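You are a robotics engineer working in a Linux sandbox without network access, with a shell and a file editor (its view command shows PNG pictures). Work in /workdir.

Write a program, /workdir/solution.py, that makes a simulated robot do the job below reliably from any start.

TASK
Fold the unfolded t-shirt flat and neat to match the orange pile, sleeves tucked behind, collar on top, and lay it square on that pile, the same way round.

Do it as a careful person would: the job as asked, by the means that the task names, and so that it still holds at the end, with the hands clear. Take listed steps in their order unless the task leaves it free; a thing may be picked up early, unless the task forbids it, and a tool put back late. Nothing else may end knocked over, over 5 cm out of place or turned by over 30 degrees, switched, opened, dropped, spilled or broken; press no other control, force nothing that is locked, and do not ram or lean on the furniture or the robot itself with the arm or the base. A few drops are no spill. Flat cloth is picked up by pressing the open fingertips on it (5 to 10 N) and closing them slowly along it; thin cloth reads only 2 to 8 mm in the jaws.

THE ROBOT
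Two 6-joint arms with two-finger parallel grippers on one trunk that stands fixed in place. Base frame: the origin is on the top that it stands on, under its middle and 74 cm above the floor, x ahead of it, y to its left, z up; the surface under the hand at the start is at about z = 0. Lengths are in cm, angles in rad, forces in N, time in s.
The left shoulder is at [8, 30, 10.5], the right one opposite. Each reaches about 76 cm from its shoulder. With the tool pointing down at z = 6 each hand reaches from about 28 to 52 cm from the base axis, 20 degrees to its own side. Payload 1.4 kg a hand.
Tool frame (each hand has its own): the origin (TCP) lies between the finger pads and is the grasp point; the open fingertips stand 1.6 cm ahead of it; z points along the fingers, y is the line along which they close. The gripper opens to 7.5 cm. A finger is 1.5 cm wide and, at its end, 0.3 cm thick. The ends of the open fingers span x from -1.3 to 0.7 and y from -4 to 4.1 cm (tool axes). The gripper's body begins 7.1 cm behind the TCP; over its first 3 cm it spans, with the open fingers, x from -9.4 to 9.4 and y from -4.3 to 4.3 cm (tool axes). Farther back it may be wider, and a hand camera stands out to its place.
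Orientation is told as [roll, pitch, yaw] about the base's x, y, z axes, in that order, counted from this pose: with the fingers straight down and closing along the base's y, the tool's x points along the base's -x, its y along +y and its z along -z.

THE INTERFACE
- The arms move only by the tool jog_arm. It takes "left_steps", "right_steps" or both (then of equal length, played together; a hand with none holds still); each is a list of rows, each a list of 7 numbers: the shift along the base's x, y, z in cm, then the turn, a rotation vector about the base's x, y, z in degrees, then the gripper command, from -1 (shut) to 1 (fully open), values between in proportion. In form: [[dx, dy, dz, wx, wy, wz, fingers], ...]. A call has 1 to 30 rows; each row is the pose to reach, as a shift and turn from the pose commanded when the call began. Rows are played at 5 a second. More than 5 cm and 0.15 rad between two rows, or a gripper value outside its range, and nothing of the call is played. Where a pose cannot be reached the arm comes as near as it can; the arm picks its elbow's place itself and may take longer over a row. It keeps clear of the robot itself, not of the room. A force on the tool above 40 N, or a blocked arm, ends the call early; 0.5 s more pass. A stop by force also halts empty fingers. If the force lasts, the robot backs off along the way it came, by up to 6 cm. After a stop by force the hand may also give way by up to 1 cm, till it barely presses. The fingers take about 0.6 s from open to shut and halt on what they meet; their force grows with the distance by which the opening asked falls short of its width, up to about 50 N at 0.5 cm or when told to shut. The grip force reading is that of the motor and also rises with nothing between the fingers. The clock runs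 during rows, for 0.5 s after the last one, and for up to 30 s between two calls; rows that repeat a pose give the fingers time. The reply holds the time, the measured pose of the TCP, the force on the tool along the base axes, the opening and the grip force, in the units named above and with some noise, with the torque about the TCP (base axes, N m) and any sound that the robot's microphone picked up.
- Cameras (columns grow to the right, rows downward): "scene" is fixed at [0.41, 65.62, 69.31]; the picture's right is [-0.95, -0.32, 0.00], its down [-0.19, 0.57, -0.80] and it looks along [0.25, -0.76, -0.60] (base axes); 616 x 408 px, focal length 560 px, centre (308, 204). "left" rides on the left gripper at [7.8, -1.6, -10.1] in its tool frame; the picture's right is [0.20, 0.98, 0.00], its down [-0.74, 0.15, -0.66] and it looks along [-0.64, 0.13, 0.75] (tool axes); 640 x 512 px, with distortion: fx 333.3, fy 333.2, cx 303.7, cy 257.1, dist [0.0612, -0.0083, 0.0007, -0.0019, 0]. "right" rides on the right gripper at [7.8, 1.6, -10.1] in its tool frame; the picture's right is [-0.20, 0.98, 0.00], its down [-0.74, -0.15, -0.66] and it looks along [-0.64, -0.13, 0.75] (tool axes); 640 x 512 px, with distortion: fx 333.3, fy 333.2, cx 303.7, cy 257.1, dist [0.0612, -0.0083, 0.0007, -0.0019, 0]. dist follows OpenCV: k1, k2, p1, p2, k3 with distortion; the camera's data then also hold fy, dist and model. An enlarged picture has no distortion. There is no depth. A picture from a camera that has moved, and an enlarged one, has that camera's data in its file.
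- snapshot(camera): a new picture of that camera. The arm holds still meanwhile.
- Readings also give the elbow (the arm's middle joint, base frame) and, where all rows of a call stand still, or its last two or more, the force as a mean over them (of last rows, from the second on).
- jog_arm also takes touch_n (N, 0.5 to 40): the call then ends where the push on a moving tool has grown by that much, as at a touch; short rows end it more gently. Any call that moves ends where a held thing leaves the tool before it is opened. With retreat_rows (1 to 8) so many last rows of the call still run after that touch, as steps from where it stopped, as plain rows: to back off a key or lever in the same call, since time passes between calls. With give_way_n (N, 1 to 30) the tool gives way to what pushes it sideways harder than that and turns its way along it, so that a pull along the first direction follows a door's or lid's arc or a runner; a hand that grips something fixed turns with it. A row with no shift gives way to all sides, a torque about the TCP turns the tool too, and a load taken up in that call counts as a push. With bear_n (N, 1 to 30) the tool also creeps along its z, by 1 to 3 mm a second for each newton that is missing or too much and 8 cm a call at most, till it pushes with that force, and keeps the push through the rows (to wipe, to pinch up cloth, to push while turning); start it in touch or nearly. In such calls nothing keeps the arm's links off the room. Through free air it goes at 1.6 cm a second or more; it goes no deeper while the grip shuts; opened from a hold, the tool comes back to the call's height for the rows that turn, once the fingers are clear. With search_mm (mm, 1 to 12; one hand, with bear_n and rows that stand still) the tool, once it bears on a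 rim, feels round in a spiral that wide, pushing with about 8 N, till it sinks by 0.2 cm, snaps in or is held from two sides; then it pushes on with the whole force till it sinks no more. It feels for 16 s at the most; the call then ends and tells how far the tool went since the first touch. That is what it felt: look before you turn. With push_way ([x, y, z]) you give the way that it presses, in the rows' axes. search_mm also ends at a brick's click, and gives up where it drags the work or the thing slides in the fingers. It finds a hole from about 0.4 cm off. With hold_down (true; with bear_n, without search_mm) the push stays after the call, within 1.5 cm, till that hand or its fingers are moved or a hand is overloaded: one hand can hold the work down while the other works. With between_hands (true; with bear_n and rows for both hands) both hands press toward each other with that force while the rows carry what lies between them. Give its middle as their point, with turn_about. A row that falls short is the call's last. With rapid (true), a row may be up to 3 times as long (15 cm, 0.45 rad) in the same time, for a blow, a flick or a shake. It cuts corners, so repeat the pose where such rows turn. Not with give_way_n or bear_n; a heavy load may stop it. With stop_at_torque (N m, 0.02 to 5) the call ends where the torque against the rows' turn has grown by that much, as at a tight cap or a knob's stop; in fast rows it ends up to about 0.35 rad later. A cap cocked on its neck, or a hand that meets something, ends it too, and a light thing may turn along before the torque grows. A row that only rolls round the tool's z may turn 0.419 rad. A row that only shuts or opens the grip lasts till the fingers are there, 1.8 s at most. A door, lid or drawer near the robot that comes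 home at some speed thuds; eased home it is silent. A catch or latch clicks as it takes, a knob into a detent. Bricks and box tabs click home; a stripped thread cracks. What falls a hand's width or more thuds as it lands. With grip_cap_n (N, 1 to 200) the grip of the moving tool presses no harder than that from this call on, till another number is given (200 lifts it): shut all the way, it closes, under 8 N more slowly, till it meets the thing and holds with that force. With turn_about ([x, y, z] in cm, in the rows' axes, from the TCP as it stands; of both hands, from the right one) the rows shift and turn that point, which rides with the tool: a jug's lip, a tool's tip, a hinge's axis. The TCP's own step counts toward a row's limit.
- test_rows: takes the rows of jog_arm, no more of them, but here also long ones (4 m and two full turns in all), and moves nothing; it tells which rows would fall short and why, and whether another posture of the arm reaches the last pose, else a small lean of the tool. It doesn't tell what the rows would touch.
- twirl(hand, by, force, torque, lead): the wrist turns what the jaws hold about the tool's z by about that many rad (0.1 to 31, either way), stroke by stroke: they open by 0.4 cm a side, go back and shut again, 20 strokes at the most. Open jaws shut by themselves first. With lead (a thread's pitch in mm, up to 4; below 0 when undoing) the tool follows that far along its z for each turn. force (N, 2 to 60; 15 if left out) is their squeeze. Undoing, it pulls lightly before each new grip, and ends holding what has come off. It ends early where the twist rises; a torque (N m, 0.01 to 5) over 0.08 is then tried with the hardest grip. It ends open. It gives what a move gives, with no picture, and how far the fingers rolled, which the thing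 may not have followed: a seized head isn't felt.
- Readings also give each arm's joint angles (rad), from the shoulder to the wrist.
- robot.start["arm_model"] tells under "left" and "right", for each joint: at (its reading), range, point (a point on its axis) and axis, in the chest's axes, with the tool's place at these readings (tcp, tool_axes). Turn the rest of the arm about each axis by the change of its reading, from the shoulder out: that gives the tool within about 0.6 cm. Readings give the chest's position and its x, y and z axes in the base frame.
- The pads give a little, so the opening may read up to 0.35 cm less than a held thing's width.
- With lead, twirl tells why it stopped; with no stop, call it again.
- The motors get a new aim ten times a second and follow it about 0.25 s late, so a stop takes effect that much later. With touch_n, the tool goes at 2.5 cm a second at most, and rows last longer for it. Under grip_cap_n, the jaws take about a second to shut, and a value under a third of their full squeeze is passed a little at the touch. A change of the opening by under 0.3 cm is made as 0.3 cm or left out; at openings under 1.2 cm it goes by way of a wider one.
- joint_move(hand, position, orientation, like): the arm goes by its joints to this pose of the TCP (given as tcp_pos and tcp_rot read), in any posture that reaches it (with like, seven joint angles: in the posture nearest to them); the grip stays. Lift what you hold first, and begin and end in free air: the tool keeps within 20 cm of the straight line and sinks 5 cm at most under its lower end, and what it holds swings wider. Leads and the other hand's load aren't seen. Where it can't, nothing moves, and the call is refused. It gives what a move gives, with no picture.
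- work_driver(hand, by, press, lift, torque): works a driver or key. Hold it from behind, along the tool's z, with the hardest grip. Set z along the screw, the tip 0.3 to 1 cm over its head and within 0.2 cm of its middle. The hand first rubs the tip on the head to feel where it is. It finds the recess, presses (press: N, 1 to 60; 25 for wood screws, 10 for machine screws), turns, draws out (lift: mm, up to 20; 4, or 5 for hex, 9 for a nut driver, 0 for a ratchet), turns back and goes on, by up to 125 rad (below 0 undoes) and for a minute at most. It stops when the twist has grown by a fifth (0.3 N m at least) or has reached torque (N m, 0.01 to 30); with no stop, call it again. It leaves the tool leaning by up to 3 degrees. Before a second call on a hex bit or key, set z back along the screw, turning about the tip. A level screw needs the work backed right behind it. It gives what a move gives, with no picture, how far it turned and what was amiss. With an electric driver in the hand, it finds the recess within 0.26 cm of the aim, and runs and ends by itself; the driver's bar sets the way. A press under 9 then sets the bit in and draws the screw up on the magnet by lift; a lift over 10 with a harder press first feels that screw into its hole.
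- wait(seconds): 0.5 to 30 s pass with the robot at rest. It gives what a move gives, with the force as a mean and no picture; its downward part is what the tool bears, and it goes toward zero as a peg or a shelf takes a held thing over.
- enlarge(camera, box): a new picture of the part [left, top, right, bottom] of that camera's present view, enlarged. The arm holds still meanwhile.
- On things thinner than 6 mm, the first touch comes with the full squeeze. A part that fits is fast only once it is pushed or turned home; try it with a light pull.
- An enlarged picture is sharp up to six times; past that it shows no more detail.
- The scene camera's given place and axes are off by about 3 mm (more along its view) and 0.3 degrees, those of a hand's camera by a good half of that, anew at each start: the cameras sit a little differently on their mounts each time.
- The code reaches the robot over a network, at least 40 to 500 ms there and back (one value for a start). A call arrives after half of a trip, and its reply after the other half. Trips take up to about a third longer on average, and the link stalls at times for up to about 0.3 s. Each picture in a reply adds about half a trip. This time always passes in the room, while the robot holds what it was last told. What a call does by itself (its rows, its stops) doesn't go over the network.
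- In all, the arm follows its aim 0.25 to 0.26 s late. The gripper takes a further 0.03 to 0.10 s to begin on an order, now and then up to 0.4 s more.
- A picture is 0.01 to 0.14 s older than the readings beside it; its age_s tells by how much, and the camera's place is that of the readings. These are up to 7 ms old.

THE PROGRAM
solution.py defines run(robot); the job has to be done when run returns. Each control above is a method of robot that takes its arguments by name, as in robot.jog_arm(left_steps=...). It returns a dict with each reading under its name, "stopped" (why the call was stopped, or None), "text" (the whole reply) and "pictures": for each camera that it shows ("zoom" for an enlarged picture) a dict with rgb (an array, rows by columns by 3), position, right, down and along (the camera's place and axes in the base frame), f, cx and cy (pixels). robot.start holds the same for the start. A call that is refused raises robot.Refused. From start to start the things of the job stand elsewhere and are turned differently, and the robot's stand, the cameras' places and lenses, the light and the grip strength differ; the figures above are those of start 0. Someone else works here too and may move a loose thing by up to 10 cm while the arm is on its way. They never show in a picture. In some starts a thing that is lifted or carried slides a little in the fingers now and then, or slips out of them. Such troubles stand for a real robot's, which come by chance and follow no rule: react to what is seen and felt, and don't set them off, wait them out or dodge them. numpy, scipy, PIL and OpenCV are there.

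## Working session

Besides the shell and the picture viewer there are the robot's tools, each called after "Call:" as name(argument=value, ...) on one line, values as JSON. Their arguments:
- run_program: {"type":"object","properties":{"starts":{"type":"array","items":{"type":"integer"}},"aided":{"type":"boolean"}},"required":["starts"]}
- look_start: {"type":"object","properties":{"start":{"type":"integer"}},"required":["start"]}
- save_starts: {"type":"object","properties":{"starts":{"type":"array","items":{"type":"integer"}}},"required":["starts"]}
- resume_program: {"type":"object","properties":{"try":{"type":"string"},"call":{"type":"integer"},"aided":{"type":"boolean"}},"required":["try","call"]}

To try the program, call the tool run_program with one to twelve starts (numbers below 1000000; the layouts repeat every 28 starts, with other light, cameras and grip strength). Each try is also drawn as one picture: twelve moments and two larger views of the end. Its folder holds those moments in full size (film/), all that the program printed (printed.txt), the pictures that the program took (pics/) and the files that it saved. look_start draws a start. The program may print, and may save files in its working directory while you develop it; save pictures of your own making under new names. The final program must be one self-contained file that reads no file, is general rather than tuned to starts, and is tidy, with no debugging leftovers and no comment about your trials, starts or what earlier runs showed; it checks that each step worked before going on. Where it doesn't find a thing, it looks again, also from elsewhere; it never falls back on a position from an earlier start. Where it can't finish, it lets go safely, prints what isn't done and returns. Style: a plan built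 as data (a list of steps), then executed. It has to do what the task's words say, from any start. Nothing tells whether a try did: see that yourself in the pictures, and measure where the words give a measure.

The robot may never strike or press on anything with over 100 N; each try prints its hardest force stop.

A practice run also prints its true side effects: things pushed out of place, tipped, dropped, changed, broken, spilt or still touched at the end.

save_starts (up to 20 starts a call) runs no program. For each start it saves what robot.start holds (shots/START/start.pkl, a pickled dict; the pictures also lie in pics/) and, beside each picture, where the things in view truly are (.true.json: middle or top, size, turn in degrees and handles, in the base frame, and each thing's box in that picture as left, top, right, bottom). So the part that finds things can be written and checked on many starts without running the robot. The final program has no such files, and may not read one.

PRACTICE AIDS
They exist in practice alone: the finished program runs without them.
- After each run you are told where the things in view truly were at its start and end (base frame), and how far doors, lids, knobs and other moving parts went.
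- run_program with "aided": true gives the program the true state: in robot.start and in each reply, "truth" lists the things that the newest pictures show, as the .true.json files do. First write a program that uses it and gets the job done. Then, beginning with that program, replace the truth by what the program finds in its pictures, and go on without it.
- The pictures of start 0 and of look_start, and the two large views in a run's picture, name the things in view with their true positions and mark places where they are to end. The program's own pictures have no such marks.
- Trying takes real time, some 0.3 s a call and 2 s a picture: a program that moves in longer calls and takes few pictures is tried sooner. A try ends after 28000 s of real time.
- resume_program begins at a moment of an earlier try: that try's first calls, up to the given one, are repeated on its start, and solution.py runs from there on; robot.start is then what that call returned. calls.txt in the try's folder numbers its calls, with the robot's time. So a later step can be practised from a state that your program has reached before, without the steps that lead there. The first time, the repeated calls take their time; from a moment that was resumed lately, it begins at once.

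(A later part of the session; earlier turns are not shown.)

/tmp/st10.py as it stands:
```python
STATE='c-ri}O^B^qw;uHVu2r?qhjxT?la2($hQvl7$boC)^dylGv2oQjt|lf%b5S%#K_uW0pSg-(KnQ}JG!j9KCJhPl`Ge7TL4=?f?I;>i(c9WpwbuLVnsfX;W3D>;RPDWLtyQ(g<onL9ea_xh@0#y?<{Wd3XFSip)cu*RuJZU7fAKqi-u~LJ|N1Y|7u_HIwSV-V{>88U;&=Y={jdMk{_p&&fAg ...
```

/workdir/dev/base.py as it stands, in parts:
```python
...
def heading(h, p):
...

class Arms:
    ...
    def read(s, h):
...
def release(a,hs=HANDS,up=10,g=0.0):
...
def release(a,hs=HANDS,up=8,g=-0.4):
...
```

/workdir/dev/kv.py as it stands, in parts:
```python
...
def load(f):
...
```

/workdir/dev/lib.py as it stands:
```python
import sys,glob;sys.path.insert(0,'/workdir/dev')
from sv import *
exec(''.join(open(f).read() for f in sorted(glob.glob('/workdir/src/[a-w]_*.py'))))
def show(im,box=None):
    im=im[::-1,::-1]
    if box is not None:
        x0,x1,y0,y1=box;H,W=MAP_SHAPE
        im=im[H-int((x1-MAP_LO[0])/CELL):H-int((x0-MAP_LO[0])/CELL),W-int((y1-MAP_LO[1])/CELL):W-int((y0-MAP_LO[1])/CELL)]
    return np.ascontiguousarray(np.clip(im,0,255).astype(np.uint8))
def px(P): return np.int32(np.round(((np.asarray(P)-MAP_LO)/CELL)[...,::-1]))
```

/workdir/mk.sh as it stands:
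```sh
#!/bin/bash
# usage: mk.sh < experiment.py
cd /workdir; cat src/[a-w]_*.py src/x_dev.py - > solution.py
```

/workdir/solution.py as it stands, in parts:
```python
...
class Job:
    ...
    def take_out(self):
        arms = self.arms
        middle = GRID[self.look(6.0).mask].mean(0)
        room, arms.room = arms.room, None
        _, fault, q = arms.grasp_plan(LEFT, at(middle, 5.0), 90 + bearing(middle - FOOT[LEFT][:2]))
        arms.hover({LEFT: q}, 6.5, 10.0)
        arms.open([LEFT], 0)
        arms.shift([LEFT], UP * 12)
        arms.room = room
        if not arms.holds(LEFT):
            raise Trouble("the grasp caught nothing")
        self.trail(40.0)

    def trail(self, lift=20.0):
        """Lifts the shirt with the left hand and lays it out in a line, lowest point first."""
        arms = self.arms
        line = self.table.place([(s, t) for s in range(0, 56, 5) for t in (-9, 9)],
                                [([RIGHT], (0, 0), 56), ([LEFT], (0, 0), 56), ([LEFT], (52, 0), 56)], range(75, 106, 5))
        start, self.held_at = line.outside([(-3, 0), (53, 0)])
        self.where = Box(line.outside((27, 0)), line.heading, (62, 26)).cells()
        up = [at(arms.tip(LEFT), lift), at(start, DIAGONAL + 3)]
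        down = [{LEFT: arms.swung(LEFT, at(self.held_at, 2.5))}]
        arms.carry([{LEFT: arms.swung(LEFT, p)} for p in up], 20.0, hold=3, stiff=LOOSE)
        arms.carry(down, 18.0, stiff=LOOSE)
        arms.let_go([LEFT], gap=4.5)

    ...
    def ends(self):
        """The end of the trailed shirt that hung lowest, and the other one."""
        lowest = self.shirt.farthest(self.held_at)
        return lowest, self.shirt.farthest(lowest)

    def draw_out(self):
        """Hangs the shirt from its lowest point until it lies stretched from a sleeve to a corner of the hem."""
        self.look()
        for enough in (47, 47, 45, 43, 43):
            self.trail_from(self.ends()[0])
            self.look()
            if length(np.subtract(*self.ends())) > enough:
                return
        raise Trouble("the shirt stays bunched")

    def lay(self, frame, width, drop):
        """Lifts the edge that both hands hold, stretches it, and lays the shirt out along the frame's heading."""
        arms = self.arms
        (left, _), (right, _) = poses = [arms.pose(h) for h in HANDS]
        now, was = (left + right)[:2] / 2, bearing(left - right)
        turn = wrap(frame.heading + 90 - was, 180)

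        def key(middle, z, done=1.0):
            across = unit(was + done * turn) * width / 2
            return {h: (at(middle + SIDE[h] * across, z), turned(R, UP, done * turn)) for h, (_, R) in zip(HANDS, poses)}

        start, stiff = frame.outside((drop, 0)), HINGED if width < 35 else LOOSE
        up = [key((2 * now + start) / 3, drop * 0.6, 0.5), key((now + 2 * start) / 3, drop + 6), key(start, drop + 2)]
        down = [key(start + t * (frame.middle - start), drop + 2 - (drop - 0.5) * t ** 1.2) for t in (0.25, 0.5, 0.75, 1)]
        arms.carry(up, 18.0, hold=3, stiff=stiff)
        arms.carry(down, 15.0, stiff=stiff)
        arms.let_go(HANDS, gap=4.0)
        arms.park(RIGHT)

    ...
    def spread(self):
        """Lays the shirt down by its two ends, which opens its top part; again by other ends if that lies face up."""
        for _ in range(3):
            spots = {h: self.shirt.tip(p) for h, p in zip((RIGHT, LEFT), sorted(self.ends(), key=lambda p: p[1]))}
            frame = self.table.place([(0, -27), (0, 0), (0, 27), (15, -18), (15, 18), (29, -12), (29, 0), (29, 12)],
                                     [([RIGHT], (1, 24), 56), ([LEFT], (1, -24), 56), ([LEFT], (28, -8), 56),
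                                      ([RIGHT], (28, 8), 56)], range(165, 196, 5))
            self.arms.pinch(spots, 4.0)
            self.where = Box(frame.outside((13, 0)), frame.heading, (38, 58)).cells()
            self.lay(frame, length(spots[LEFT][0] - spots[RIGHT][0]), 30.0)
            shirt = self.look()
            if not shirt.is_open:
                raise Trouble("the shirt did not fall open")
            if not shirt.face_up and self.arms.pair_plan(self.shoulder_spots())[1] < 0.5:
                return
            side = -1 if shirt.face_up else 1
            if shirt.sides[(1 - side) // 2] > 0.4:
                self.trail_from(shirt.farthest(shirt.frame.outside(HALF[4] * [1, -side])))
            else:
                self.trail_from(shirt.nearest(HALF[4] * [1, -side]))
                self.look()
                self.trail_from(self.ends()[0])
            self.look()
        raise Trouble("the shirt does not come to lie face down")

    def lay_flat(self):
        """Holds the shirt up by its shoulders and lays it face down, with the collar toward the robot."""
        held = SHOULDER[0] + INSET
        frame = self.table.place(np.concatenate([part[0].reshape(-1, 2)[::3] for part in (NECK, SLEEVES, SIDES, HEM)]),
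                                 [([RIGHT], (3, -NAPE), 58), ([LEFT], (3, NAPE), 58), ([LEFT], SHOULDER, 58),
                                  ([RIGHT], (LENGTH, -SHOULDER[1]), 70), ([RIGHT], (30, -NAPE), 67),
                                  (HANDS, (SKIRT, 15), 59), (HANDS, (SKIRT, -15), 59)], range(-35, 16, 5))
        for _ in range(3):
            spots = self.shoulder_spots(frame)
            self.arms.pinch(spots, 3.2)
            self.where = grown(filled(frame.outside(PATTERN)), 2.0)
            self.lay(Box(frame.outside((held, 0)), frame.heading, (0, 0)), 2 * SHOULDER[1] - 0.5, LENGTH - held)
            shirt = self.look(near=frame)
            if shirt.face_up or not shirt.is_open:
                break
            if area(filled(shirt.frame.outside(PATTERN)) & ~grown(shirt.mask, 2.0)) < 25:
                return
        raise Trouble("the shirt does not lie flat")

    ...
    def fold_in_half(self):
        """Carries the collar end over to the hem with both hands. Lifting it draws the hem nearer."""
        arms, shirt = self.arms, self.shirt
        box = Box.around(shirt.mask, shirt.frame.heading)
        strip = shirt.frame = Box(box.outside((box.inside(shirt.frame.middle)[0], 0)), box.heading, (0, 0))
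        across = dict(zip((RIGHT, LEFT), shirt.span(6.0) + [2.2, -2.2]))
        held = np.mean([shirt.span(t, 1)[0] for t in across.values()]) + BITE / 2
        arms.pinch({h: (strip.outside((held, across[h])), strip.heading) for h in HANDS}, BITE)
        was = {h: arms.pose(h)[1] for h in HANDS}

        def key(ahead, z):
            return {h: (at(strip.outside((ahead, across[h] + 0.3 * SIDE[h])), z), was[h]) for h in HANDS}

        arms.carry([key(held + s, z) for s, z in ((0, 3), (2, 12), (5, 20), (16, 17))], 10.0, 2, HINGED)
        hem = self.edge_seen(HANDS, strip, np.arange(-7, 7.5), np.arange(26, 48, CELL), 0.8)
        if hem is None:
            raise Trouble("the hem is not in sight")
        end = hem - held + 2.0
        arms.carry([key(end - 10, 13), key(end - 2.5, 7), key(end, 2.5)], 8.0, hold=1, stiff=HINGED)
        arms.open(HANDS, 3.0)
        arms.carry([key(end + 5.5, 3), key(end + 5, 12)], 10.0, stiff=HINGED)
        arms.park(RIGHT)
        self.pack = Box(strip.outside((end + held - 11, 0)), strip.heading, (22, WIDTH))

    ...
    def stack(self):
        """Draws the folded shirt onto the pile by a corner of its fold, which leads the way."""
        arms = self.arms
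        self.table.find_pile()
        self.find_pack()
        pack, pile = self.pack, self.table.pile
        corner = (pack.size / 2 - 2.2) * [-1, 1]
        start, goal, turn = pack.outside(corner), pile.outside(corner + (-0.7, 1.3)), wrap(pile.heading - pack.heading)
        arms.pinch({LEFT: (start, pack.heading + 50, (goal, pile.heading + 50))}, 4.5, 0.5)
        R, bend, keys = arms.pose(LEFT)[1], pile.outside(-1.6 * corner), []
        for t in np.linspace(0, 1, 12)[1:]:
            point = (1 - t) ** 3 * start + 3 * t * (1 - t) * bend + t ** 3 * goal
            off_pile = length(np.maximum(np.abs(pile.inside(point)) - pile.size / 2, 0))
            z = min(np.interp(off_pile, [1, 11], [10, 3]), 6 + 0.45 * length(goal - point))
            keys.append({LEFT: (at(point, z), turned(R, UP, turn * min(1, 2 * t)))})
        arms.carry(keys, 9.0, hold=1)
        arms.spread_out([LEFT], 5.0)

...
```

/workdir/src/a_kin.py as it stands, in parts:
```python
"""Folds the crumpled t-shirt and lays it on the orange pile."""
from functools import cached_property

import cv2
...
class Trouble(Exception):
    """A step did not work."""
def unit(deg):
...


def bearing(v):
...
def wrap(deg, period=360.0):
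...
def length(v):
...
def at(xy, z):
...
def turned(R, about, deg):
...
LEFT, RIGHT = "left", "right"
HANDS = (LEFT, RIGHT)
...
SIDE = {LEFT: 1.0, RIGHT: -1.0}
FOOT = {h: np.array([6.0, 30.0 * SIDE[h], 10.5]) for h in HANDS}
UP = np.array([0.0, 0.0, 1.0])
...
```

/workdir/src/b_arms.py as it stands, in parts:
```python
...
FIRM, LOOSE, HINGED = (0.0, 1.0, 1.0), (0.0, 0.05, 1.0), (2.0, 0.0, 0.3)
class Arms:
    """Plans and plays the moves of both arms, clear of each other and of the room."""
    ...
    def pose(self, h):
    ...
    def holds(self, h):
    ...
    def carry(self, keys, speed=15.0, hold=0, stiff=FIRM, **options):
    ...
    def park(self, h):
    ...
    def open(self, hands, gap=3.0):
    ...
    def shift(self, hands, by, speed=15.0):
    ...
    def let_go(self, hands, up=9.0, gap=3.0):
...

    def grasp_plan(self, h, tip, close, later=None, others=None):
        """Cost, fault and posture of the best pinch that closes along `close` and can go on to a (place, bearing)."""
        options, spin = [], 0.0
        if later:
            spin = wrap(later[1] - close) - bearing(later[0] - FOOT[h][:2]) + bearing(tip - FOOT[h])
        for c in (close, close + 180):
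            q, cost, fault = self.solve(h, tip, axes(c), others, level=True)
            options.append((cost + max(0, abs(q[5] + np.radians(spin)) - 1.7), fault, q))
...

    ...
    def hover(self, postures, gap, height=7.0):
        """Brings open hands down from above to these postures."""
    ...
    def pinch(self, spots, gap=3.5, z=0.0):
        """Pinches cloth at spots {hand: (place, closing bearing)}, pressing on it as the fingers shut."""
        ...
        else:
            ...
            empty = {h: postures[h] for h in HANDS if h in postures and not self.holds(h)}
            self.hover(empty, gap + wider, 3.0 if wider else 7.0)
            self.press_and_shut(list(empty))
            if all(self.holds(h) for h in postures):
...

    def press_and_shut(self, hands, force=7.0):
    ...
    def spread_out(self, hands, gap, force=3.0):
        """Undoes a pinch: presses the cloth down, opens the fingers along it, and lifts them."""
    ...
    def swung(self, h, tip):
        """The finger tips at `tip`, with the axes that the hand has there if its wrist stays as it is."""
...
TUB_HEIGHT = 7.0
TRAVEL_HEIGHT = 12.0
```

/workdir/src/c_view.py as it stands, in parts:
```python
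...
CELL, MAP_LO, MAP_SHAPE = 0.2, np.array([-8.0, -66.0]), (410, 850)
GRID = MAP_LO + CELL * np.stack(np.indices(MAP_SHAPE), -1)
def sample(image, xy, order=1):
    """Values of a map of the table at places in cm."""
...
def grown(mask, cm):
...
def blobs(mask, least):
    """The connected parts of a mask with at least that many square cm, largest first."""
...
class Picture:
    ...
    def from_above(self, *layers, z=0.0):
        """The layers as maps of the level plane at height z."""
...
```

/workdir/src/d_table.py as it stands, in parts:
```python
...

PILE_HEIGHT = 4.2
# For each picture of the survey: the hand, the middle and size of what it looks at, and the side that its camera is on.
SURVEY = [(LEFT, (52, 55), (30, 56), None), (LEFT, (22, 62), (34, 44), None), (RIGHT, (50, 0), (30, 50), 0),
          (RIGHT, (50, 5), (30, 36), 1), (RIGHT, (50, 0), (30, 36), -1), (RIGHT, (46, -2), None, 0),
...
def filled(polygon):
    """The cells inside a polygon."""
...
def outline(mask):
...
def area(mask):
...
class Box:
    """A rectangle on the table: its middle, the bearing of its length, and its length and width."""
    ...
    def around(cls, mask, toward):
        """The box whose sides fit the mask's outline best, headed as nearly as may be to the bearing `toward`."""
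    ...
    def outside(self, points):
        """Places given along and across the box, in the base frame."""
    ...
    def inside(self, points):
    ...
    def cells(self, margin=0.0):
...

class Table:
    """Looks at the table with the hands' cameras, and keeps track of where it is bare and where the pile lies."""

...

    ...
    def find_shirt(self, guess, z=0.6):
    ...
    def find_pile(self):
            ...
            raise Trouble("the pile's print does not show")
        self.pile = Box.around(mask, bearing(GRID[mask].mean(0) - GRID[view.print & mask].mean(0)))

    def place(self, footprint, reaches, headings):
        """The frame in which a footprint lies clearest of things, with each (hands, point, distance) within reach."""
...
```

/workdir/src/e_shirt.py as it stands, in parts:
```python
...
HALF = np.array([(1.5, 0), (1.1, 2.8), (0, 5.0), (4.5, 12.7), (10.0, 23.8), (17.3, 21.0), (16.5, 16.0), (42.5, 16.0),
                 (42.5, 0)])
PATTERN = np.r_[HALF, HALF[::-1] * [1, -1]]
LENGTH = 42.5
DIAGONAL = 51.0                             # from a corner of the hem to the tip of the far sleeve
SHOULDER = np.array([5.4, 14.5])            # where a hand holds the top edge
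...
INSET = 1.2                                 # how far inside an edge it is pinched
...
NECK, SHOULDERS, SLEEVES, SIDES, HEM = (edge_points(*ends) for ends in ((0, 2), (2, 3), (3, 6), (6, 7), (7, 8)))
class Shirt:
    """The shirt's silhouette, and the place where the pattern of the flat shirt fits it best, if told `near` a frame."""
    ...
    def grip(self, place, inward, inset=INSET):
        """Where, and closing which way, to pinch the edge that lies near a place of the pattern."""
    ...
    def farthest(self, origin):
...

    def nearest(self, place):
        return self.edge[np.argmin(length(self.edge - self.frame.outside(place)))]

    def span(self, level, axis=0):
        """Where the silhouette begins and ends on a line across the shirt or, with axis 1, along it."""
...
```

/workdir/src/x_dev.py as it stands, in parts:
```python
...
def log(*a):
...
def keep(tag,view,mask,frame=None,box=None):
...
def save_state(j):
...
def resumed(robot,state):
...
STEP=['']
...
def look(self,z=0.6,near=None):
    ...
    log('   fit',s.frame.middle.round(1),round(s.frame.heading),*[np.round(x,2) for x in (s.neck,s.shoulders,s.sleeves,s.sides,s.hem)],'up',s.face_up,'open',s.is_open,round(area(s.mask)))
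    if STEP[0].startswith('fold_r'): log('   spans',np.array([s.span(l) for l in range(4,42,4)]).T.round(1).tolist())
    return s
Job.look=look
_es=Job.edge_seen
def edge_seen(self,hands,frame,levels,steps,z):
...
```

View /tmp/m.png

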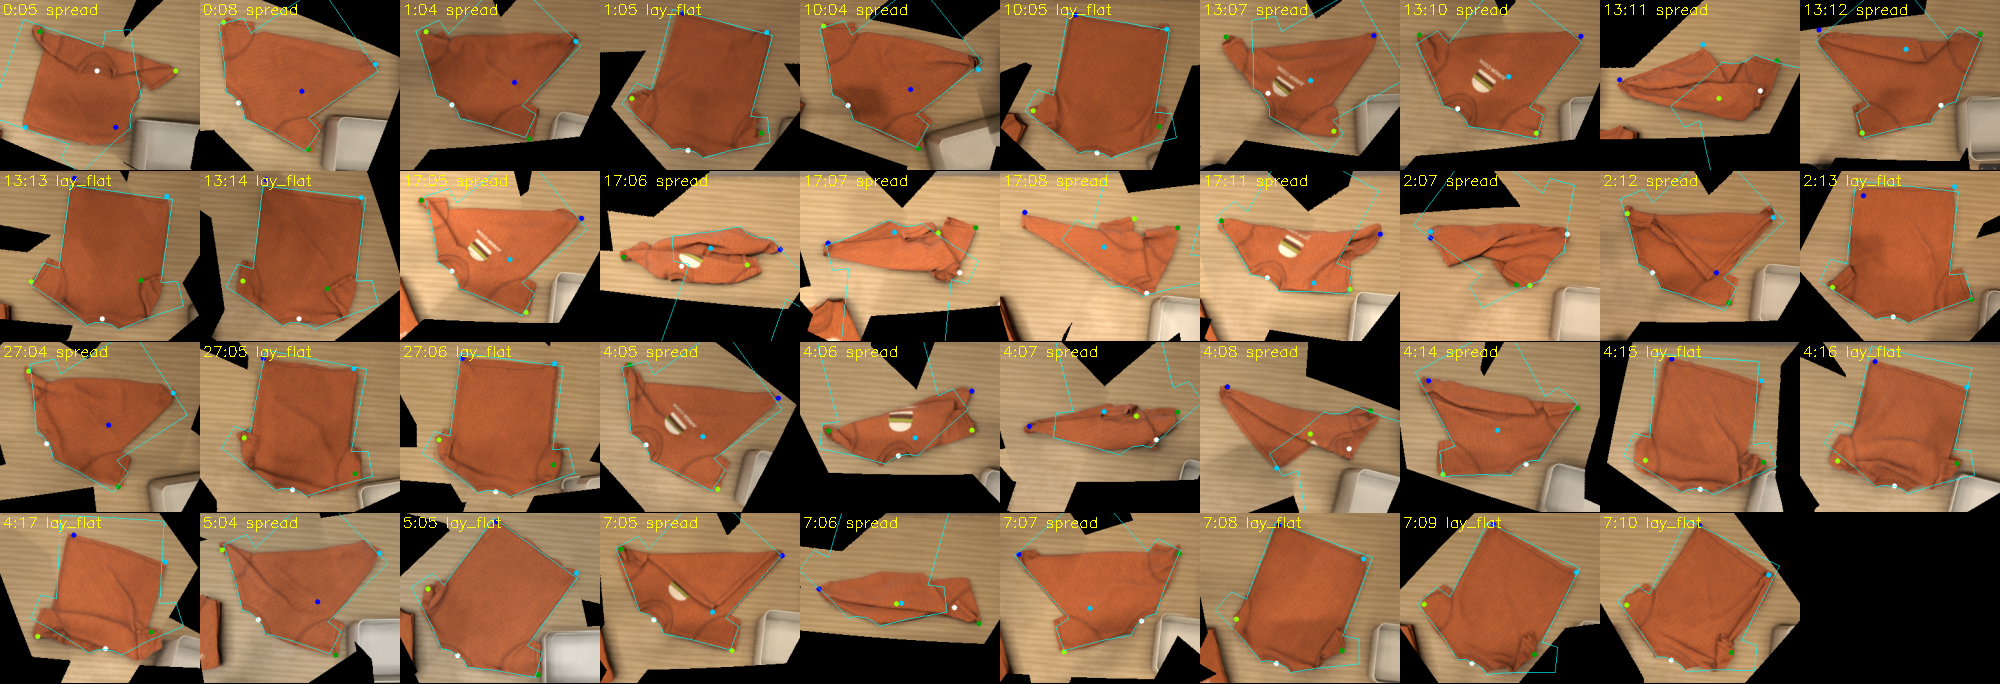

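```bash
cd /workdir && cp src/f_job.py /tmp/f_job_051.py && python - <<'E'
import sys;sys.path.insert(0,'dev')
from kv import *
for f in ['045_start10/view08','047_start10/view08','050_start10/view03','051_start10/view03','045_start10/view09','047_start10/view09','050_start10/view04','051_start10/view04']+[g[5:-4] for g in sorted(glob.glob('runs/04[46]*/view*.pkl')) if pickle.load(open(g,'rb'))['tag'] in('pack','final')]:
    d=load('runs/'+f+'.pkl');P=d['lines'][0][0];hd=bearing(P[0]-P[3]);b=Box.around(d['mask'],hd)
    pr=d['print']&d['mask'];e=b.inside(outline(d['mask']))
    out=(np.abs(e)-b.size/2).max(0)
    bl=blobs(grown(pr,0.4),1)
    print(f,d['tag'],b.size.round(1),'fill',round(area(d['mask']&b.cells())/b.size.prod(),2),'out',out.round(1),'print',round(area(pr)),b.inside(GRID[pr].mean(0)).round(1),'from top',(b.size[0]/2-b.inside(GRID[pr].mean(0))[0]).round(1))
E
```

```text
045_start10/view08 pack [19.5 20.4] fill 0.9 out [0.8 0.7] print 20 [-2.3 -0.7] from top 12.1
047_start10/view08 pack [21.4 22.2] fill 0.9 out [0.8 0.2] print 23 [-1.8  0.3] from top 12.5
050_start10/view03 pack [18.8 19.7] fill 0.93 out [0.8 1.8] print 22 [-0.1  0.9] from top 9.5
051_start10/view03 pack [21.5 21.1] fill 0.95 out [0.5 0.3] print 32 [-1.3  1. ] from top 12.0
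045_start10/view09 final [22.9 21.1] fill 0.92 out [0.8 0.7] print 25 [-0.9 -1.1] from top 12.3
047_start10/view09 final [23.5 20.5] fill 0.86 out [1.  0.4] print 28 [-2.7  0.2] from top 14.4
050_start10/view04 final [22.4 20.9] fill 0.95 out [0.6 0.4] print 28 [-0.4  1.7] from top 11.6
051_start10/view04 final [21.7 20.2] fill 0.97 out [0.6 0.4] print 26 [-2.1  1.2] from top 12.9
044_start1/view11 pack [21.8 20.7] fill 0.92 out [1.  0.5] print 0 [nan nan] from top nan
044_start1/view12 final [22.6 20.8] fill 0.94 out [0.7 1.8] print 0 [nan nan] from top nan
044_start10/view11 pack [25.4 25.2] fill 0.85 out [0.8 0.9] print 0 [nan nan] from top nan
044_start10/view12 final [36.7 27. ] fill 0.89 out [1.  0.8] print 0 [nan nan] from top nan
044_start27/view12 pack [20.1 20.3] fill 0.92 out [0.8 1.4] print 30 [-3.4 -0.3] from top 13.5
044_start27/view13 final [21.9 20.3] fill 0.94 out [0.3 1.7] print 33 [-2.8 -0. ] from top 13.8
046_start1/view08 pack [19.2 21.4] fill 0.91 out [0.5 1.2] print 20 [-2.6  0.8] from top 12.3
046_start1/view09 final [22.9 21.8] fill 0.91 out [0.2 1.4] print 26 [-2.5  0.9] from top 14.0<stdin>:8: RuntimeWarning: Mean of empty slice.
numpy/_core/_methods.py:136: RuntimeWarning: invalid value encountered in divide
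  ret = um.true_divide(
```

```bash
cd /workdir && cat > src/f_job.py <<'E'


# ------------------------------------------------------------------------------------------------ the job

WIDTH = 18.6                                # of a folded shirt
CUFF, SKIRT = 14.5, 38.5                    # how far below the collar the sleeves and the sides are taken to fold them in
NAPE = 7.0                                  # about how far from the middle the collar end is taken
BITE = 4.2                                  # the opening for that: enough to catch the folded-in shoulders too
PACK_HEIGHT = 2.5
PATIENCE = 2400.0                           # after that many seconds, a fold is no longer undone for small flaws


class Job:
    """The steps of the job. Each looks whether it has worked, and raises Trouble if not."""

    def __init__(self, robot):
        self.arms = Arms(robot)
        self.table = Table(self.arms)
        self.where = self.shirt = self.held_at = self.flat = self.pack = None
        self.grasps = 0

    def require(self, good, passable, trouble):
        if not (good or passable and self.arms.last["time"] > PATIENCE):
            raise Trouble(trouble)

    def look(self, z=0.6, near=None):
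        try:
            found = self.table.find_shirt(self.where, z)
        except Trouble:
            found = self.table.find_shirt(Box((38, 20), 0, (60, 110)).cells(), z)
        self.shirt = Shirt(*found, near)
        self.where = grown(self.shirt.mask, 2.0)
        return self.shirt

    def survey(self):
        self.where = length(GRID - self.table.survey()) < 15

    def find_pile(self):
        self.table.find_pile()

    def take_out(self):
        """Takes the shirt from the tub, reaching a little deeper each time, unless it lies on the table already."""
        arms = self.arms
        cells = GRID[self.look(6.0).mask]
        if np.mean(sample(self.table.clearance, cells) > 3.5) > 0.2:
            return
        middle, z = cells.mean(0), max(5.0 - 1.2 * self.grasps, 2.5)
        self.grasps += 1
        with arms.heedless():
            arms.hover({LEFT: arms.grasp_plan(LEFT, at(middle, z), 90 + bearing(middle - FOOT[LEFT][:2]))[2]}, 6.5, 10.0)
            arms.open([LEFT], 0)
            arms.shift([LEFT], UP * 12)
        if not arms.holds(LEFT):
            raise Trouble("the grasp caught nothing")
        self.trail(40.0)

    def trail(self, lift=20.0):
        """Lifts the shirt with the left hand and lays it out in a line, lowest point first."""
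        arms = self.arms
        line = self.table.place([(s, t) for s in range(0, 56, 5) for t in (-9, 9)],
                                [([RIGHT], (0, 0), 56), ([LEFT], (0, 0), 56), ([LEFT], (52, 0), 56)], range(75, 106, 5))
        start, end = line.outside([(-3, 0), (53, 0)])
        up = [at(arms.tip(LEFT), lift), at(start, DIAGONAL + 3)]
        arms.carry([{LEFT: arms.swung(LEFT, p)} for p in up], 20.0, hold=3, stiff=LOOSE)
        self.held_at, self.where = end, Box(line.outside((27, 0)), line.heading, (62, 26)).cells()
        arms.carry([{LEFT: arms.swung(LEFT, at(end, 2.5))}], 18.0, stiff=LOOSE)
        arms.let_go([LEFT], gap=4.5)

    def ends(self):
        """The end of the trailed shirt that hung lowest, and the other one."""
        lowest = self.shirt.farthest(self.where_held())
        return lowest, self.shirt.farthest(lowest)

    def where_held(self):
        return FOOT[LEFT][:2] if self.held_at is None else self.held_at

    def next_hold(self):
        """Where to take the shirt next. An open one comes to lie face down if taken by the side that is then left."""
        shirt, edge = self.shirt, self.shirt.edge
        point = self.ends()[0]
        if shirt.is_open:
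            side = [1, -1 if shirt.face_up else 1]
            hem, sleeve = (shirt.nearest(HALF[i] * side) for i in (7, 4))
            shows = length(hem - shirt.frame.outside(HALF[7] * side)) < 7
            point = hem if shows and (shirt.face_up or area(shirt.mask) > 1170) else sleeve
        reach = length(edge - FOOT[LEFT][:2])
        edge = edge[(sample(self.table.clearance, edge) > 3.0) & (reach > 17) & (reach < 61)]
        if not len(edge):
            raise Trouble("no edge of the shirt lies clear on the table")
        return shirt.tip(edge[np.argmin(length(edge - point))])

    def draw_out(self):
        """Hangs the shirt from its lowest point until it lies stretched from a sleeve to a corner of the hem."""
        self.look()
        for enough in (47, 47, 45, 43, 43):
            self.arms.pinch({LEFT: self.next_hold()}, 4.0)
            self.trail()
            self.look()
            if length(np.subtract(*self.ends())) > enough:
                return
        raise Trouble("the shirt stays bunched")

    def lay(self, frame, width, drop):
        """Lifts the edge that both hands hold, stretches it, and lays the shirt out along the frame's heading."""
        arms = self.arms
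        (left, _), (right, _) = poses = [arms.pose(h) for h in HANDS]
        now, was = (left + right)[:2] / 2, bearing(left - right)
        turn = wrap(frame.heading + 90 - was, 180)

        def key(middle, z, done=1.0):
            across = unit(was + done * turn) * width / 2
            return {h: (at(middle + SIDE[h] * across, z), turned(R, UP, done * turn)) for h, (_, R) in zip(HANDS, poses)}

        start, stiff = frame.outside((drop, 0)), HINGED if width < 35 else LOOSE
        up = [key((2 * now + start) / 3, drop * 0.6, 0.5), key((now + 2 * start) / 3, drop + 6), key(start, drop + 2)]
        down = [key(start + t * (frame.middle - start), drop + 2 - (drop - 0.5) * t ** 1.2) for t in (0.25, 0.5, 0.75, 1)]
        arms.carry(up, 18.0, hold=3, stiff=stiff)
        arms.carry(down, 15.0, stiff=stiff)
        self.held_at = arms.tip(LEFT)[:2]
        arms.let_go(HANDS, gap=4.0)
        arms.park(RIGHT)

    def spread(self):
        """Lays the shirt down by its two ends, which opens its top part."""
        spots = {h: self.shirt.tip(p) for h, p in zip((RIGHT, LEFT), sorted(self.ends(), key=lambda p: p[1]))}
        frame = self.table.place([(0, -27), (0, 0), (0, 27), (15, -18), (15, 18), (29, -12), (29, 0), (29, 12)],
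                                 [([RIGHT], (1, 24), 56), ([LEFT], (1, 24), 60), ([LEFT], (1, -24), 56),
                                  ([LEFT], (28, -8), 56), ([RIGHT], (28, 8), 56)], range(165, 196, 5))
        self.arms.pinch(spots, 4.0)
        self.where = Box(frame.outside((13, 0)), frame.heading, (38, 58)).cells()
        self.lay(frame, length(spots[LEFT][0] - spots[RIGHT][0]), 30.0)
        if not self.look().is_open:
            raise Trouble("the shirt did not fall open")
        if self.shirt.face_up:
            raise Trouble("the shirt lies face up")

    def lay_flat(self):
        """Holds the shirt up by its shoulders and lays it face down, with the collar toward the robot."""
        held = SHOULDER[0] + INSET
        frame = self.table.place(np.concatenate([part[0].reshape(-1, 2)[::3] for part in (NECK, SLEEVES, SIDES, HEM)]),
                                 [([RIGHT], (3, -NAPE), 58), ([LEFT], (3, NAPE), 58), ([LEFT], SHOULDER, 58),
                                  ([RIGHT], (LENGTH, -SHOULDER[1]), 70), ([RIGHT], (30, -NAPE), 67),
                                  (HANDS, (SKIRT, 15), 59), (HANDS, (SKIRT, -15), 59)], range(-35, 16, 5))
        for _ in range(2):
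            places = {h: SHOULDER * [1, SIDE[h]] for h in HANDS}
            self.arms.pinch({h: (*self.shirt.grip(p, 0, 1.4), (frame.outside(p), frame.heading))
                             for h, p in places.items()}, 3.2)
            self.where = grown(filled(frame.outside(PATTERN)), 2.0)
            self.lay(Box(frame.outside((held, 0)), frame.heading, (0, 0)), 2 * SHOULDER[1] - 0.5, LENGTH - held)
            shirt = self.look(near=frame)
            if shirt.face_up or not shirt.is_open:
                raise Trouble("the shirt does not lie open and face down")
            self.flat = shirt.frame
            body = filled(shirt.frame.outside(PATTERN)) & (shirt.frame.inside(GRID)[..., 0] > 19)
            missing, sleeve = area(body & ~grown(shirt.mask, 2.0)), np.abs(shirt.span(CUFF - 2)).min()
            if missing < 12 and sleeve > 17.3:
                return
        self.require(False, missing < 40, "the shirt does not lie flat")

    def flip(self, side, level, travel, ahead, rise, height):
        """Pinches a side's edge at a level of the shirt, turns it over like a page, and lets go of it farther in."""
        arms, frame = self.arms, self.shirt.frame
        held = edge = max(side * self.shirt.span(level))
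        while held > edge - 5 and sample(self.table.clearance, frame.outside([(level, side * (held - INSET))])) < 4.5:
            held -= 0.3
        start, end = frame.outside([(level, side * (held - INSET)), (level + ahead, side * (2 * edge - travel - held + INSET))])
        way = bearing(end - start)
        h = min(HANDS, key=lambda h: max(length(p - FOOT[h][:2]) for p in (start, end)) + 8 * (h == RIGHT))
        if h == RIGHT:
            arms.park(LEFT)
        arms.pinch({h: (start, way)}, 3.0)
        R, keys = arms.pose(h)[1], []
        for angle in np.linspace(0, np.pi, 7)[1:]:
            t = (1 - np.cos(angle)) / 2
            z = 0.5 + (height - 0.5) * t + rise * length(end - start) / 2 * np.sin(angle)
            keys.append({h: (at(start + t * (end - start), z), turned(R, at(unit(way + 90), 0), 40 * t))})
        arms.carry(keys, 10.0, hold=1)
        arms.open([h], 3.5)
        tip, R = arms.pose(h)
        arms.carry([{h: (tip + at(unit(way) * ahead, up), R)} for ahead, up in ((2, 2), (3, 8))])
        if h == RIGHT:
            arms.park(RIGHT)
        shirt = self.look(near=frame)
        shirt.frame = Box(shirt.frame.middle, self.flat.heading, (0, 0))
        return max(side * shirt.span(level))

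    def fold_hem(self, side):
        """Folds the lower part of one side onto the back. A flap of less than 6 cm would spring open again."""
        for _ in range(2):
            edge = max(side * self.shirt.span(SKIRT))
            if self.flip(side, SKIRT, 2 * np.clip(edge - WIDTH / 2, 6.0, 7.5), 0.0, 0.8, 1.8) < WIDTH / 2 + 3:
                return
        raise Trouble("the side does not stay folded in")

    def fold_sleeve(self, side, last):
        """Folds a sleeve onto the back, allowing for what is crumpled of it; the last one to the shirt's width."""
        far, edge = np.sort(side * self.shirt.span(CUFF))
        fold = WIDTH / 2 + last * np.clip(far + WIDTH / 2, -1, 1)
        travel = 2 * (edge - fold) + 0.5 + 0.8 * np.clip(22 - edge, 0, 4)
        if self.flip(side, CUFF, travel, -1.8, 0.6, 2.0 + 0.8 * last) > fold + 3:
            raise Trouble("the sleeve did not stay folded in")

    def check_strip(self):
        spans = np.array([self.shirt.span(level) for level in range(7, 38, 3)])
        widths, bend = spans[:, 1] - spans[:, 0], np.abs(spans.mean(1) - spans.mean()).max()
        self.require(widths.max() < WIDTH + 2.4 and widths[:6].mean() > WIDTH - 2.2 and bend < 2.0,
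                     widths.max() < WIDTH + 5, "the folded sides are not straight")

    def hem_ahead(self, strip):
        """How far along the strip its hem lies, as the hands see it while they hold the collar above it."""
        steps, ends, slants = np.arange(26, 48, CELL), [], []
        lines = strip.outside(np.stack(np.broadcast_arrays(steps, np.arange(-7, 7.5)[:, None]), -1))
        for p in map(self.table.snapshot, HANDS):
            orange, wood, clear = (sample(m, lines) > 0.5 for m in p.from_above(p.orange, p.wood, p.clear, z=0.8))
            for line, edge in zip(lines, (orange & clear)[:, :-8] & ~orange[:, 1:-7] & (wood & clear)[:, 8:]):
                if edge.any():
                    ends.append(steps[np.flatnonzero(edge)[-1]])
                    slants.append(length(line[np.flatnonzero(edge)[-1]] - p.eye[:2]) / p.eye[2])
        return float(np.median(np.array(ends)[np.argsort(slants)[:15]])) if len(ends) > 2 else None

    def fold_in_half(self):
        """Carries the collar end over to the hem with both hands. Lifting it draws the hem nearer."""
        arms, shirt = self.arms, self.shirt
        box = Box.around(shirt.mask, shirt.frame.heading)
        strip = shirt.frame = Box(box.outside((box.inside(shirt.frame.middle)[0], 0)), box.heading, (0, 0))
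        right, left = shirt.span(6.0)
        across = {h: (left + right) / 2 + SIDE[h] * max((left - right) / 2 - 2.2, 6.5) for h in HANDS}
        held = np.mean([shirt.span(t, 1)[0] for t in across.values()]) + BITE / 2
        arms.pinch({h: (strip.outside((held, across[h])), strip.heading) for h in HANDS}, BITE)
        was = {h: arms.pose(h)[1] for h in HANDS}

        def key(ahead, z):
            return {h: (at(strip.outside((ahead, across[h] + 0.3 * SIDE[h])), z), was[h]) for h in HANDS}

        arms.carry([key(held + s, z) for s, z in ((0, 3), (2, 12), (5, 20), (16, 17))], 10.0, 2, HINGED)
        end = (self.hem_ahead(strip) or shirt.span(0, 1)[1] - 5.5) - held + 2.0
        arms.carry([key(end - 10, 13), key(end - 2.5, 7), key(end, 2.5)], 8.0, hold=1, stiff=HINGED)
        arms.open(HANDS, 3.0)
        arms.carry([key(end + 5.5, 3), key(end + 5, 12)], 10.0, stiff=HINGED)
        arms.park(RIGHT)
        self.pack = Box(strip.outside((end + held - 7, 0)), strip.heading, (22, WIDTH))

    def check_pack(self):
        view, mask = self.table.find_stack(self.pack, PACK_HEIGHT, self.table.pile.cells(3.0))
        self.pack, self.where = Box.around(mask, self.pack.heading), grown(mask, 2.0)
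        flaws = self.table.flaws(self.pack, view, mask)
        self.require(not flaws, "print" not in flaws, "the folded shirt is wrong in its " + " and ".join(flaws))

    def stack(self):
        """Draws the folded shirt onto the pile by a corner of its fold, which leads the way."""
        arms, pack, pile = self.arms, self.pack, self.table.pile
        corner = (pack.size / 2 - 2.3) * [-1, 1]
        start, goal, turn = pack.outside(corner), pile.outside(corner), wrap(pile.heading - pack.heading)
        self.held_at = start
        arms.pinch({LEFT: (start, pack.heading + 50, (goal, pile.heading + 50))}, 4.5, 0.5)
        R, bend, keys = arms.pose(LEFT)[1], pile.outside(-1.6 * corner), []
        for t in np.linspace(0, 1, 12)[1:]:
            point = (1 - t) ** 3 * start + 3 * t * (1 - t) * bend + t ** 3 * goal
            off_pile = length(np.maximum(np.abs(pile.inside(point)) - pile.size / 2, 0))
            z = min(np.interp(off_pile, [1, 11], [10, 3]), 6 + 0.45 * length(goal - point))
            keys.append({LEFT: (at(point, z), turned(R, UP, turn * min(1, 2 * t)))})
        try:
            arms.carry(keys, 9.0, hold=1)
        finally:
            self.held_at = arms.tip(LEFT)[:2]
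        arms.spread_out([LEFT], 5.2)

    def square_up(self):
        """Looks how far the shirt overhangs the pile on each side, and draws it into the middle."""
        arms, pack, pile = self.arms, self.pack, self.table.pile
        for pulls_left in (2, 1, 0):
            view, mask = self.table.find_stack(pile, PILE_HEIGHT + 1.3)
            edge = pile.inside(outline(mask))
            back, front = np.maximum(np.percentile(edge, [6, 94], axis=0) * [[-1], [1]] - pile.size / 2, 0)
            bare = np.maximum(back + front - (pack.size - pile.size), 0)
            off = (front - back + np.clip(front - back, -bare, bare)) / 2
            if length(off) < 1.4 or length(off) > 8 or not pulls_left:
                break
            way = -off / length(off)
            spot = off + way * np.min((pack.size / 2 - 2.3) / np.maximum(np.abs(way), 1e-6))
            start, self.held_at = pile.outside([spot, spot - off])
            arms.pinch({LEFT: (start, pile.heading + bearing(way) + 90)}, 4.5, PILE_HEIGHT + 0.5)
            R = arms.pose(LEFT)[1]
            arms.carry([{LEFT: (at(p, PILE_HEIGHT + 2.5), R)} for p in (start, self.held_at)], 5.0, hold=1)
            arms.spread_out([LEFT], 5.2)
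        both = Box.around(mask, pile.heading)
        overhang = (np.abs(edge) - pile.size / 2).max()
        flaws = self.table.flaws(both, view, mask, 1.5) + ["place"] * int(length(off) > 2.2 or overhang > 3.2)
        self.require(not flaws, True, "the shirt on the pile is wrong in its " + " and ".join(flaws))
        print(f"The shirt, {pack.size[0]:.1f} by {pack.size[1]:.1f} cm, lies {length(off):.1f} cm from the middle of the pile "
              f"of {pile.size[0]:.1f} by {pile.size[1]:.1f} cm and overhangs it by {overhang:.1f} cm at most.")
        if flaws:
            print("Not done: the shirt on the pile is still wrong in its", " and ".join(flaws))

    def take_back(self):
        """Takes the shirt off the pile again, by the place where it was last held."""
        on_pile = (np.abs(self.table.pile.inside(self.held_at)) < self.table.pile.size / 2 + 4).all()
        if on_pile:
            self.arms.pinch({LEFT: (self.held_at, self.table.pile.heading + 50)}, 4.5, PILE_HEIGHT + 0.5)
            self.trail(45.0)
            self.table.find_pile()
E
cat > src/g_plan.py <<'E'


# ------------------------------------------------------------------------------------------------ the plan

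Step = namedtuple("Step", "name action arguments back_to remedy", defaults=((), "draw it out", None))

PLAN = [
    Step("survey the table", Job.survey, back_to="survey the table"),
    Step("take the shirt out of the tub", Job.take_out, back_to="take the shirt out of the tub"),
    Step("draw it out", Job.draw_out, back_to="take the shirt out of the tub"),
    Step("spread it by its ends", Job.spread),
    Step("lay it flat, face down", Job.lay_flat),
    Step("fold the left side in", Job.fold_hem, (1,)),
    Step("fold the left sleeve in", Job.fold_sleeve, (1, False)),
    Step("fold the right side in", Job.fold_hem, (-1,)),
    Step("fold the right sleeve in", Job.fold_sleeve, (-1, True)),
    Step("check that the sides are straight", Job.check_strip),
    Step("fold it in half", Job.fold_in_half),
    Step("check that it is neat", Job.check_pack),
    Step("find the pile", Job.find_pile, back_to="check that it is neat"),
    Step("lay it on the pile", Job.stack, remedy=Job.take_back),
    Step("square it on the pile", Job.square_up, remedy=Job.take_back),
]
MOST_SETBACKS, LATEST = 25, 3600.0


def attempt(job, name, action, *arguments):
    """Does one action. If it fails, tells why and lets go of what the hands hold."""
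    try:
        action(job, *arguments)
        return True
    except (Trouble, job.arms.robot.Refused) as trouble:
        print(f"{job.arms.last['time']:.0f} s, {name}: {trouble}")
        job.arms.release()
        return False


def run(robot):
    job, names = Job(robot), [step.name for step in PLAN]
    index = setbacks = 0
    while index < len(PLAN):
        step = PLAN[index]
        if attempt(job, step.name, step.action, *step.arguments):
            index += 1
            continue
        setbacks += 1
        if setbacks > MOST_SETBACKS or job.arms.last["time"] > LATEST:
            print("Not done:", "; ".join(names[index:]))
            return
        if step.remedy:
            attempt(job, "take it back", step.remedy)
        index = names.index(step.back_to)
E
python - <<'E'
s=open('src/a_kin.py').read()
s=s.replace("from functools import cached_property\n","from collections import namedtuple\nfrom contextlib import contextmanager, suppress\nfrom functools import cached_property\n")
open('src/a_kin.py','w').write(s)
s=open('src/b_arms.py').read()
s=s.replace('''    def grasp_plan(self''','''    def release(self):
        """Sets down what the hands hold, opens them, and takes them up and apart, as far as that can be done."""
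        holding = [h for h in HANDS if self.holds(h)]
        with self.heedless():
            with suppress(Trouble, self.robot.Refused):
                if holding:
                    self.shift(holding, UP * min(0, TUB_HEIGHT + 2 - min(self.tip(h)[2] for h in holding)))
            for h in HANDS:
                with suppress(Trouble, self.robot.Refused):
                    self.open([h], 4.0)
                    if self.tip(h)[2] < TRAVEL_HEIGHT:
                        self.shift([h], UP * 9)
        with suppress(Trouble, self.robot.Refused):
            self.park(RIGHT)

    @contextmanager
    def heedless(self):
        """Lets the hands come as near to the things on the table as they are told."""
        room, self.room = self.room, None
        try:
            yield
        finally:
            self.room = room

    def grasp_plan(self''')
s=s.replace('''            self.hover(empty, gap + wider, 3.0 if wider else 7.0)
            self.press_and_shut(list(empty))''','''            self.hover(empty, gap + wider, 3.0 if wider else 7.0)
            self.press_and_shut(list(empty))''')
open('src/b_arms.py','w').write(s)
s=open('src/d_table.py').read()
s=s.replace('''        self.pile = Box.around(mask, bearing(GRID[mask].mean(0) - GRID[view.print & mask].mean(0)))

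''','''        box = Box.around(mask, bearing(GRID[mask].mean(0) - GRID[view.print & mask].mean(0)))
        self.pile = Box(box.outside((0, -0.3)), box.heading + 1, box.size)

    @staticmethod
    def flaws(box, view, mask, slack=0.0):
        """In what a folded shirt with this silhouette is not neat."""
        emblem = box.inside(GRID[view.print & mask])
        shows = len(emblem) * CELL ** 2 > 12
        checks = {"size": (np.abs(box.size - FOLDED) < 2.4 + slack).all(),
                  "shape": area(mask & box.cells()) > 0.88 * box.size.prod()
                  and (np.abs(box.inside(outline(mask))) - box.size / 2).max() < 2.0,
                  "print": shows and abs(emblem[:, 1].mean()) < 2.5 and emblem[:, 0].mean() < 1}
        return [name for name, good in checks.items() if not good]

''')
s=s.replace("PILE_HEIGHT = 4.2\n","PILE_HEIGHT = 4.2\nFOLDED = np.array([21.4, 18.4])             # the length and width of a shirt on the pile\n")
s=s.replace("class Table:","class Table:")
open('src/d_table.py','w').write(s)

d=open('src/x_dev.py').read()
a=d.index("_es=Job.edge_seen")
d=d[:a]+'''_hem=Job.hem_ahead
def hem_ahead(self,strip):
    r=_hem(self,strip);log('   hem',r);return r
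Job.hem_ahead=hem_ahead
_fs=Table.find_stack
def find_stack(self,guess,height,apart_from=None):
    v,m=_fs(self,guess,height,apart_from);b=Box.around(m,guess.heading);pr=v.print&m
    if STEP[0]!='find_pile': keep(STEP[0],v,m,box=self.pile if STEP[0]=='square_up' else b)
    log('   stack',b.middle.round(1),round(b.heading),b.size.round(1),'fill',round(area(m&b.cells())/b.size.prod(),2),'print',round(area(pr)),pr.any() and b.inside(GRID[pr].mean(0)).round(1),'rel',self.pile.inside(b.middle).round(1));return v,m
Table.find_stack=find_stack
_att=attempt
def attempt(job,name,action,*a):
    STEP[0]=action.__name__;log('STEP',STEP[0],a,job.arms.last['time'])
    def act(job,*a):
        try: action(job,*a)
        except Exception as e: log('TROUBLE',STEP[0],repr(e),'line',[f.name for f in traceback.extract_tb(e.__traceback__)][2:]);raise
    r=_att(job,name,act,*a)
    if r and STEP[0]=='survey': save_state(job)
    return r
def steps(j,first,last=None):
    N=[s.action.__name__ for s in PLAN]
    for s in PLAN[N.index(first):(len(N)-N[::-1].index(last) if last else None)]:
        if not attempt(j,s.name,s.action,*s.arguments): return False
    return True
'''
d=d.replace("if STEP[0].startswith('fold_r'):","if STEP[0] in('fold_sleeve','fold_hem','lay_flat') and s.is_open|(STEP[0]!='lay_flat'):").replace("log('   spans',np.array([s.span(l) for l in range(4,42,4)]).T.round(1).tolist())","\n        try: log('   spans',np.array([s.span(l) for l in (6,12.5,14.5,20,26,32,38.5)]).T.round(1).tolist())\n        except Trouble: pass")
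open('src/x_dev.py','w').write(d)
E
cat dev/fake.py; cat /tmp/d3.py
```

```text
# kinematic stand-in for dry runs
import sys,numpy as np,os,pickle
sys.path.insert(0,'/workdir');os.makedirs('/tmp/fake',exist_ok=True);os.chdir('/tmp/fake');open('log.txt','w').close()
import solution as S
from solution import *
class Fake:
    class Refused(Exception):pass
    def __init__(s,q=None):
        s.t=0;s.arm={h:Arm(h) for h in HANDS};s.q=q or {h:np.array([0,.435,1.265,1.447,0,0]) for h in HANDS};s.q={LEFT:np.array([.9,.3,1,1.3,0,0]),RIGHT:np.array([.3,.2,1,1.3,0,0])};s.g={h:7.5 for h in HANDS}
        s.pics=pickle.load(open('/workdir/shots/0/start.pkl','rb'))['pictures'];s.start=s.r()
    def r(s):
        d={'time':round(s.t,1),'stopped':None,'text':'time','pictures':dict(s.pics,zoom=s.pics['scene'])}
        for h,q in s.q.items():
            tip,R=s.arm[h].read_pose(q);S_=SIDE[h]
            d.update({h+'_tcp_pos':tip-1.6*R[:,2],h+'_joint angles':[-S_*q[0],q[1],0,q[2],q[3],S_*q[4]+np.pi/2,S_*q[5]],h+'_finger_gap':max(.3,s.g[h]),h+'_force':0,h+'_grip_force':0})
        return d
    def jog_arm(s,**k):
        for h in HANDS:
            if h+'_steps' in k:
                n=len(k[h+'_steps']);assert n<=30
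                tip,R=s.arm[h].read_pose(s.q[h]);p=tip-1.6*R[:,2]
                for r in np.array(k[h+'_steps']):
                    Rw=Rot.from_rotvec(r[3:6],degrees=True).as_matrix()@R;tw=p+r[:3]+1.6*Rw[:,2]
                    def f(q):
                        t,RR=s.arm[h].read_pose(q);return np.r_[t-tw,20*Rot.from_matrix(RR@Rw.T).as_rotvec()]
                    o=least_squares(f,np.clip(s.q[h],Q_LO+1e-4,Q_HI-1e-4),bounds=(Q_LO,Q_HI),xtol=1e-4,ftol=1e-4);s.q[h]=o.x
                    if o.cost>.1: log('   FAKE short',o.cost)
                s.g[h]=(r[6]+1)*3.75
        s.t+=n*.2+.5
        return s.r()
    def wait(s,**k):return s.r()
    snapshot=enlarge=wait
if __name__=='__main__':
    import time;t=time.time()
    try: run(Fake())
    finally: print(open('log.txt').read(),time.time()-t)
import sys;sys.path.insert(0,'/tmp')
from d1 import *
import d1
class Vw:pass
def fake(j,poly,near=None):
    v=Vw();v.print=np.zeros(MAP_SHAPE,bool);j.shirt=Shirt(v,filled(poly),near);return j.shirt
for s in map(int,sys.argv[1:]):
    j,heap=setup(s);a=j.arms;T=j.table;F=[]
    _p=T.place
    T.place=lambda *k:(lambda f:(F.append(f),f)[1])(_p(*k))
    try:
        f=T.place([(0, -27), (0, 0), (0, 27), (15, -18), (15, 18), (29, -12), (29, 0), (29, 12)],[([RIGHT], (1, 24), 56), ([LEFT], (1, -24), 56), ([LEFT], (28, -8), 56),([RIGHT], (28, 8), 56)], range(165, 196, 5))
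        sg=-1;hd=f.heading+180+sg*48;mid=(HALF[4]*[1,-sg]+HALF[7]*[1,sg])/2;o=f.middle-spun(mid,hd)
        fake(j,Box(o,hd,(0,0)).outside(PATTERN))
        j.look=lambda z=0,near=None:fake(j,F[-1].outside(PATTERN),near)
        j.lay_flat();print(s,'flat',F[-1].middle,F[-1].heading)
        fake(j,F[-1].outside(PATTERN.clip([-9,-9.5],[99,9.5])),F[-1]);j.hem_ahead=lambda s:31.
        j.fold_in_half();print('  half ok');T.find_pile=j.find_pack=lambda:None;j.stack2()
    except Trouble as e: print('  TROUBLE',e)
```

```bash
cd /workdir && python - <<'E'
s=open('src/e_shirt.py').read()
a=s.index("    def nearest(self");b=s.index("    def span(")
s=s[:a]+'''    def corner(self, place):
        """The tip of the silhouette that lies near a place of the pattern."""
        off = length(self.edge - self.frame.outside(place))
        near = self.edge[off < off.min() + 6]
        return near[np.argmax(length(near - self.frame.outside(place * [-0.3, -1] + [30, 0])))]

'''+s[b:]
open('src/e_shirt.py','w').write(s)
s=open('src/f_job.py').read()
s=s.replace("(shirt.nearest(HALF[i] * side)","(shirt.corner(HALF[i] * side)").replace("HALF[7] * side)) < 7","HALF[7] * side)) < 9")
s=s.replace('''    def where_held(self):
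        return FOOT[LEFT][:2] if self.held_at is None else self.held_at

''','').replace("self.where_held()","self.held_at").replace("self.where = self.shirt = self.held_at = self.flat = self.pack = None\n        self.grasps = 0","self.where = self.shirt = self.flat = self.pack = None\n        self.held_at, self.grasps = FOOT[LEFT][:2], 0")
open('src/f_job.py','w').write(s)
E
sed -i 's/self.frame.outside(place \* \[-0.3, -1\] + \[30, 0\])/self.frame.outside((LENGTH - place[0], -place[1]))/' src/e_shirt.py
cat > /tmp/e4.py <<'E'
def run(robot):
    j=resumed(robot,STATE);j.where=Box((38,20),0,(38,58)).cells()
    j.look();log(j.next_hold())
    steps(j,'lay_flat')
E
cat /tmp/st10.py /tmp/e4.py | ./mk.sh; python -c "import solution"
```

```text
(no output)
```

Call:
resume_program(try="044_start10", call=81, aided=true)

```text
start 10: the program ran to its end; ended at 464 s after 84 calls; force stops 0; side effects: none; picture: runs/052_start10/film.png
truly, at the start (base frame, cm): orange t-shirt middle [18.8, -2.4, 3.9], its own corners (two of the hem, then the upper outer ends) [[19.4, 3.1, 0.5], [20.7, -3.4, 0.6], [23.0, -10.0, 0.5], [13.0, 3.1, 0.5]], the middle of its top edge [20.7, -7.6, 4.5], 17% lying open; red napkin middle [43.3, -31.1, 2.0], its own corners [[35.5, -36.4, 2.3], [51.3, -37.0, 0.7], [51.2, -24.7, 0.5], [35.8, -24.8, 1.0]], 24% lying open; napkin tub middle [43.3, -24.5, 3.0], turned -90.0 degrees; green napkin middle [43.4, -17.8, 2.0], its own corners [[36.3, -26.6, 0.6], [50.9, -25.8, 0.6], [51.2, -12.2, 0.7], [35.4, -12.8, 0.5]], 27% lying open; laundry tub middle [19.2, -2.2, 3.5], turned -75.0 degrees
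truly, at the end (base frame, cm): orange t-shirt middle [55.6, 21.5, 1.3], its own corners (two of the hem, then the upper outer ends) [[61.6, 26.4, 1.3], [61.9, 18.5, 1.8], [55.1, 20.9, 1.6], [57.3, 18.6, 1.9]], the middle of its top edge [67.0, 18.4, 0.2], 30% lying open; red napkin middle [43.3, -31.1, 2.0], its own corners [[35.5, -36.4, 2.3], [51.3, -37.0, 0.7], [51.2, -24.7, 0.5], [35.8, -24.8, 1.0]], 24% lying open; napkin tub middle [43.3, -24.5, 3.0], turned -90.0 degrees; green napkin middle [43.4, -17.8, 2.0], its own corners [[36.3, -26.6, 0.6], [50.9, -25.8, 0.6], [51.2, -12.2, 0.7], [35.4, -12.8, 0.5]], 27% lying open; laundry tub middle [19.2, -2.2, 3.5], turned -75.0 degrees
460 s, check that it is neat: the folded shirt is wrong in its size
```

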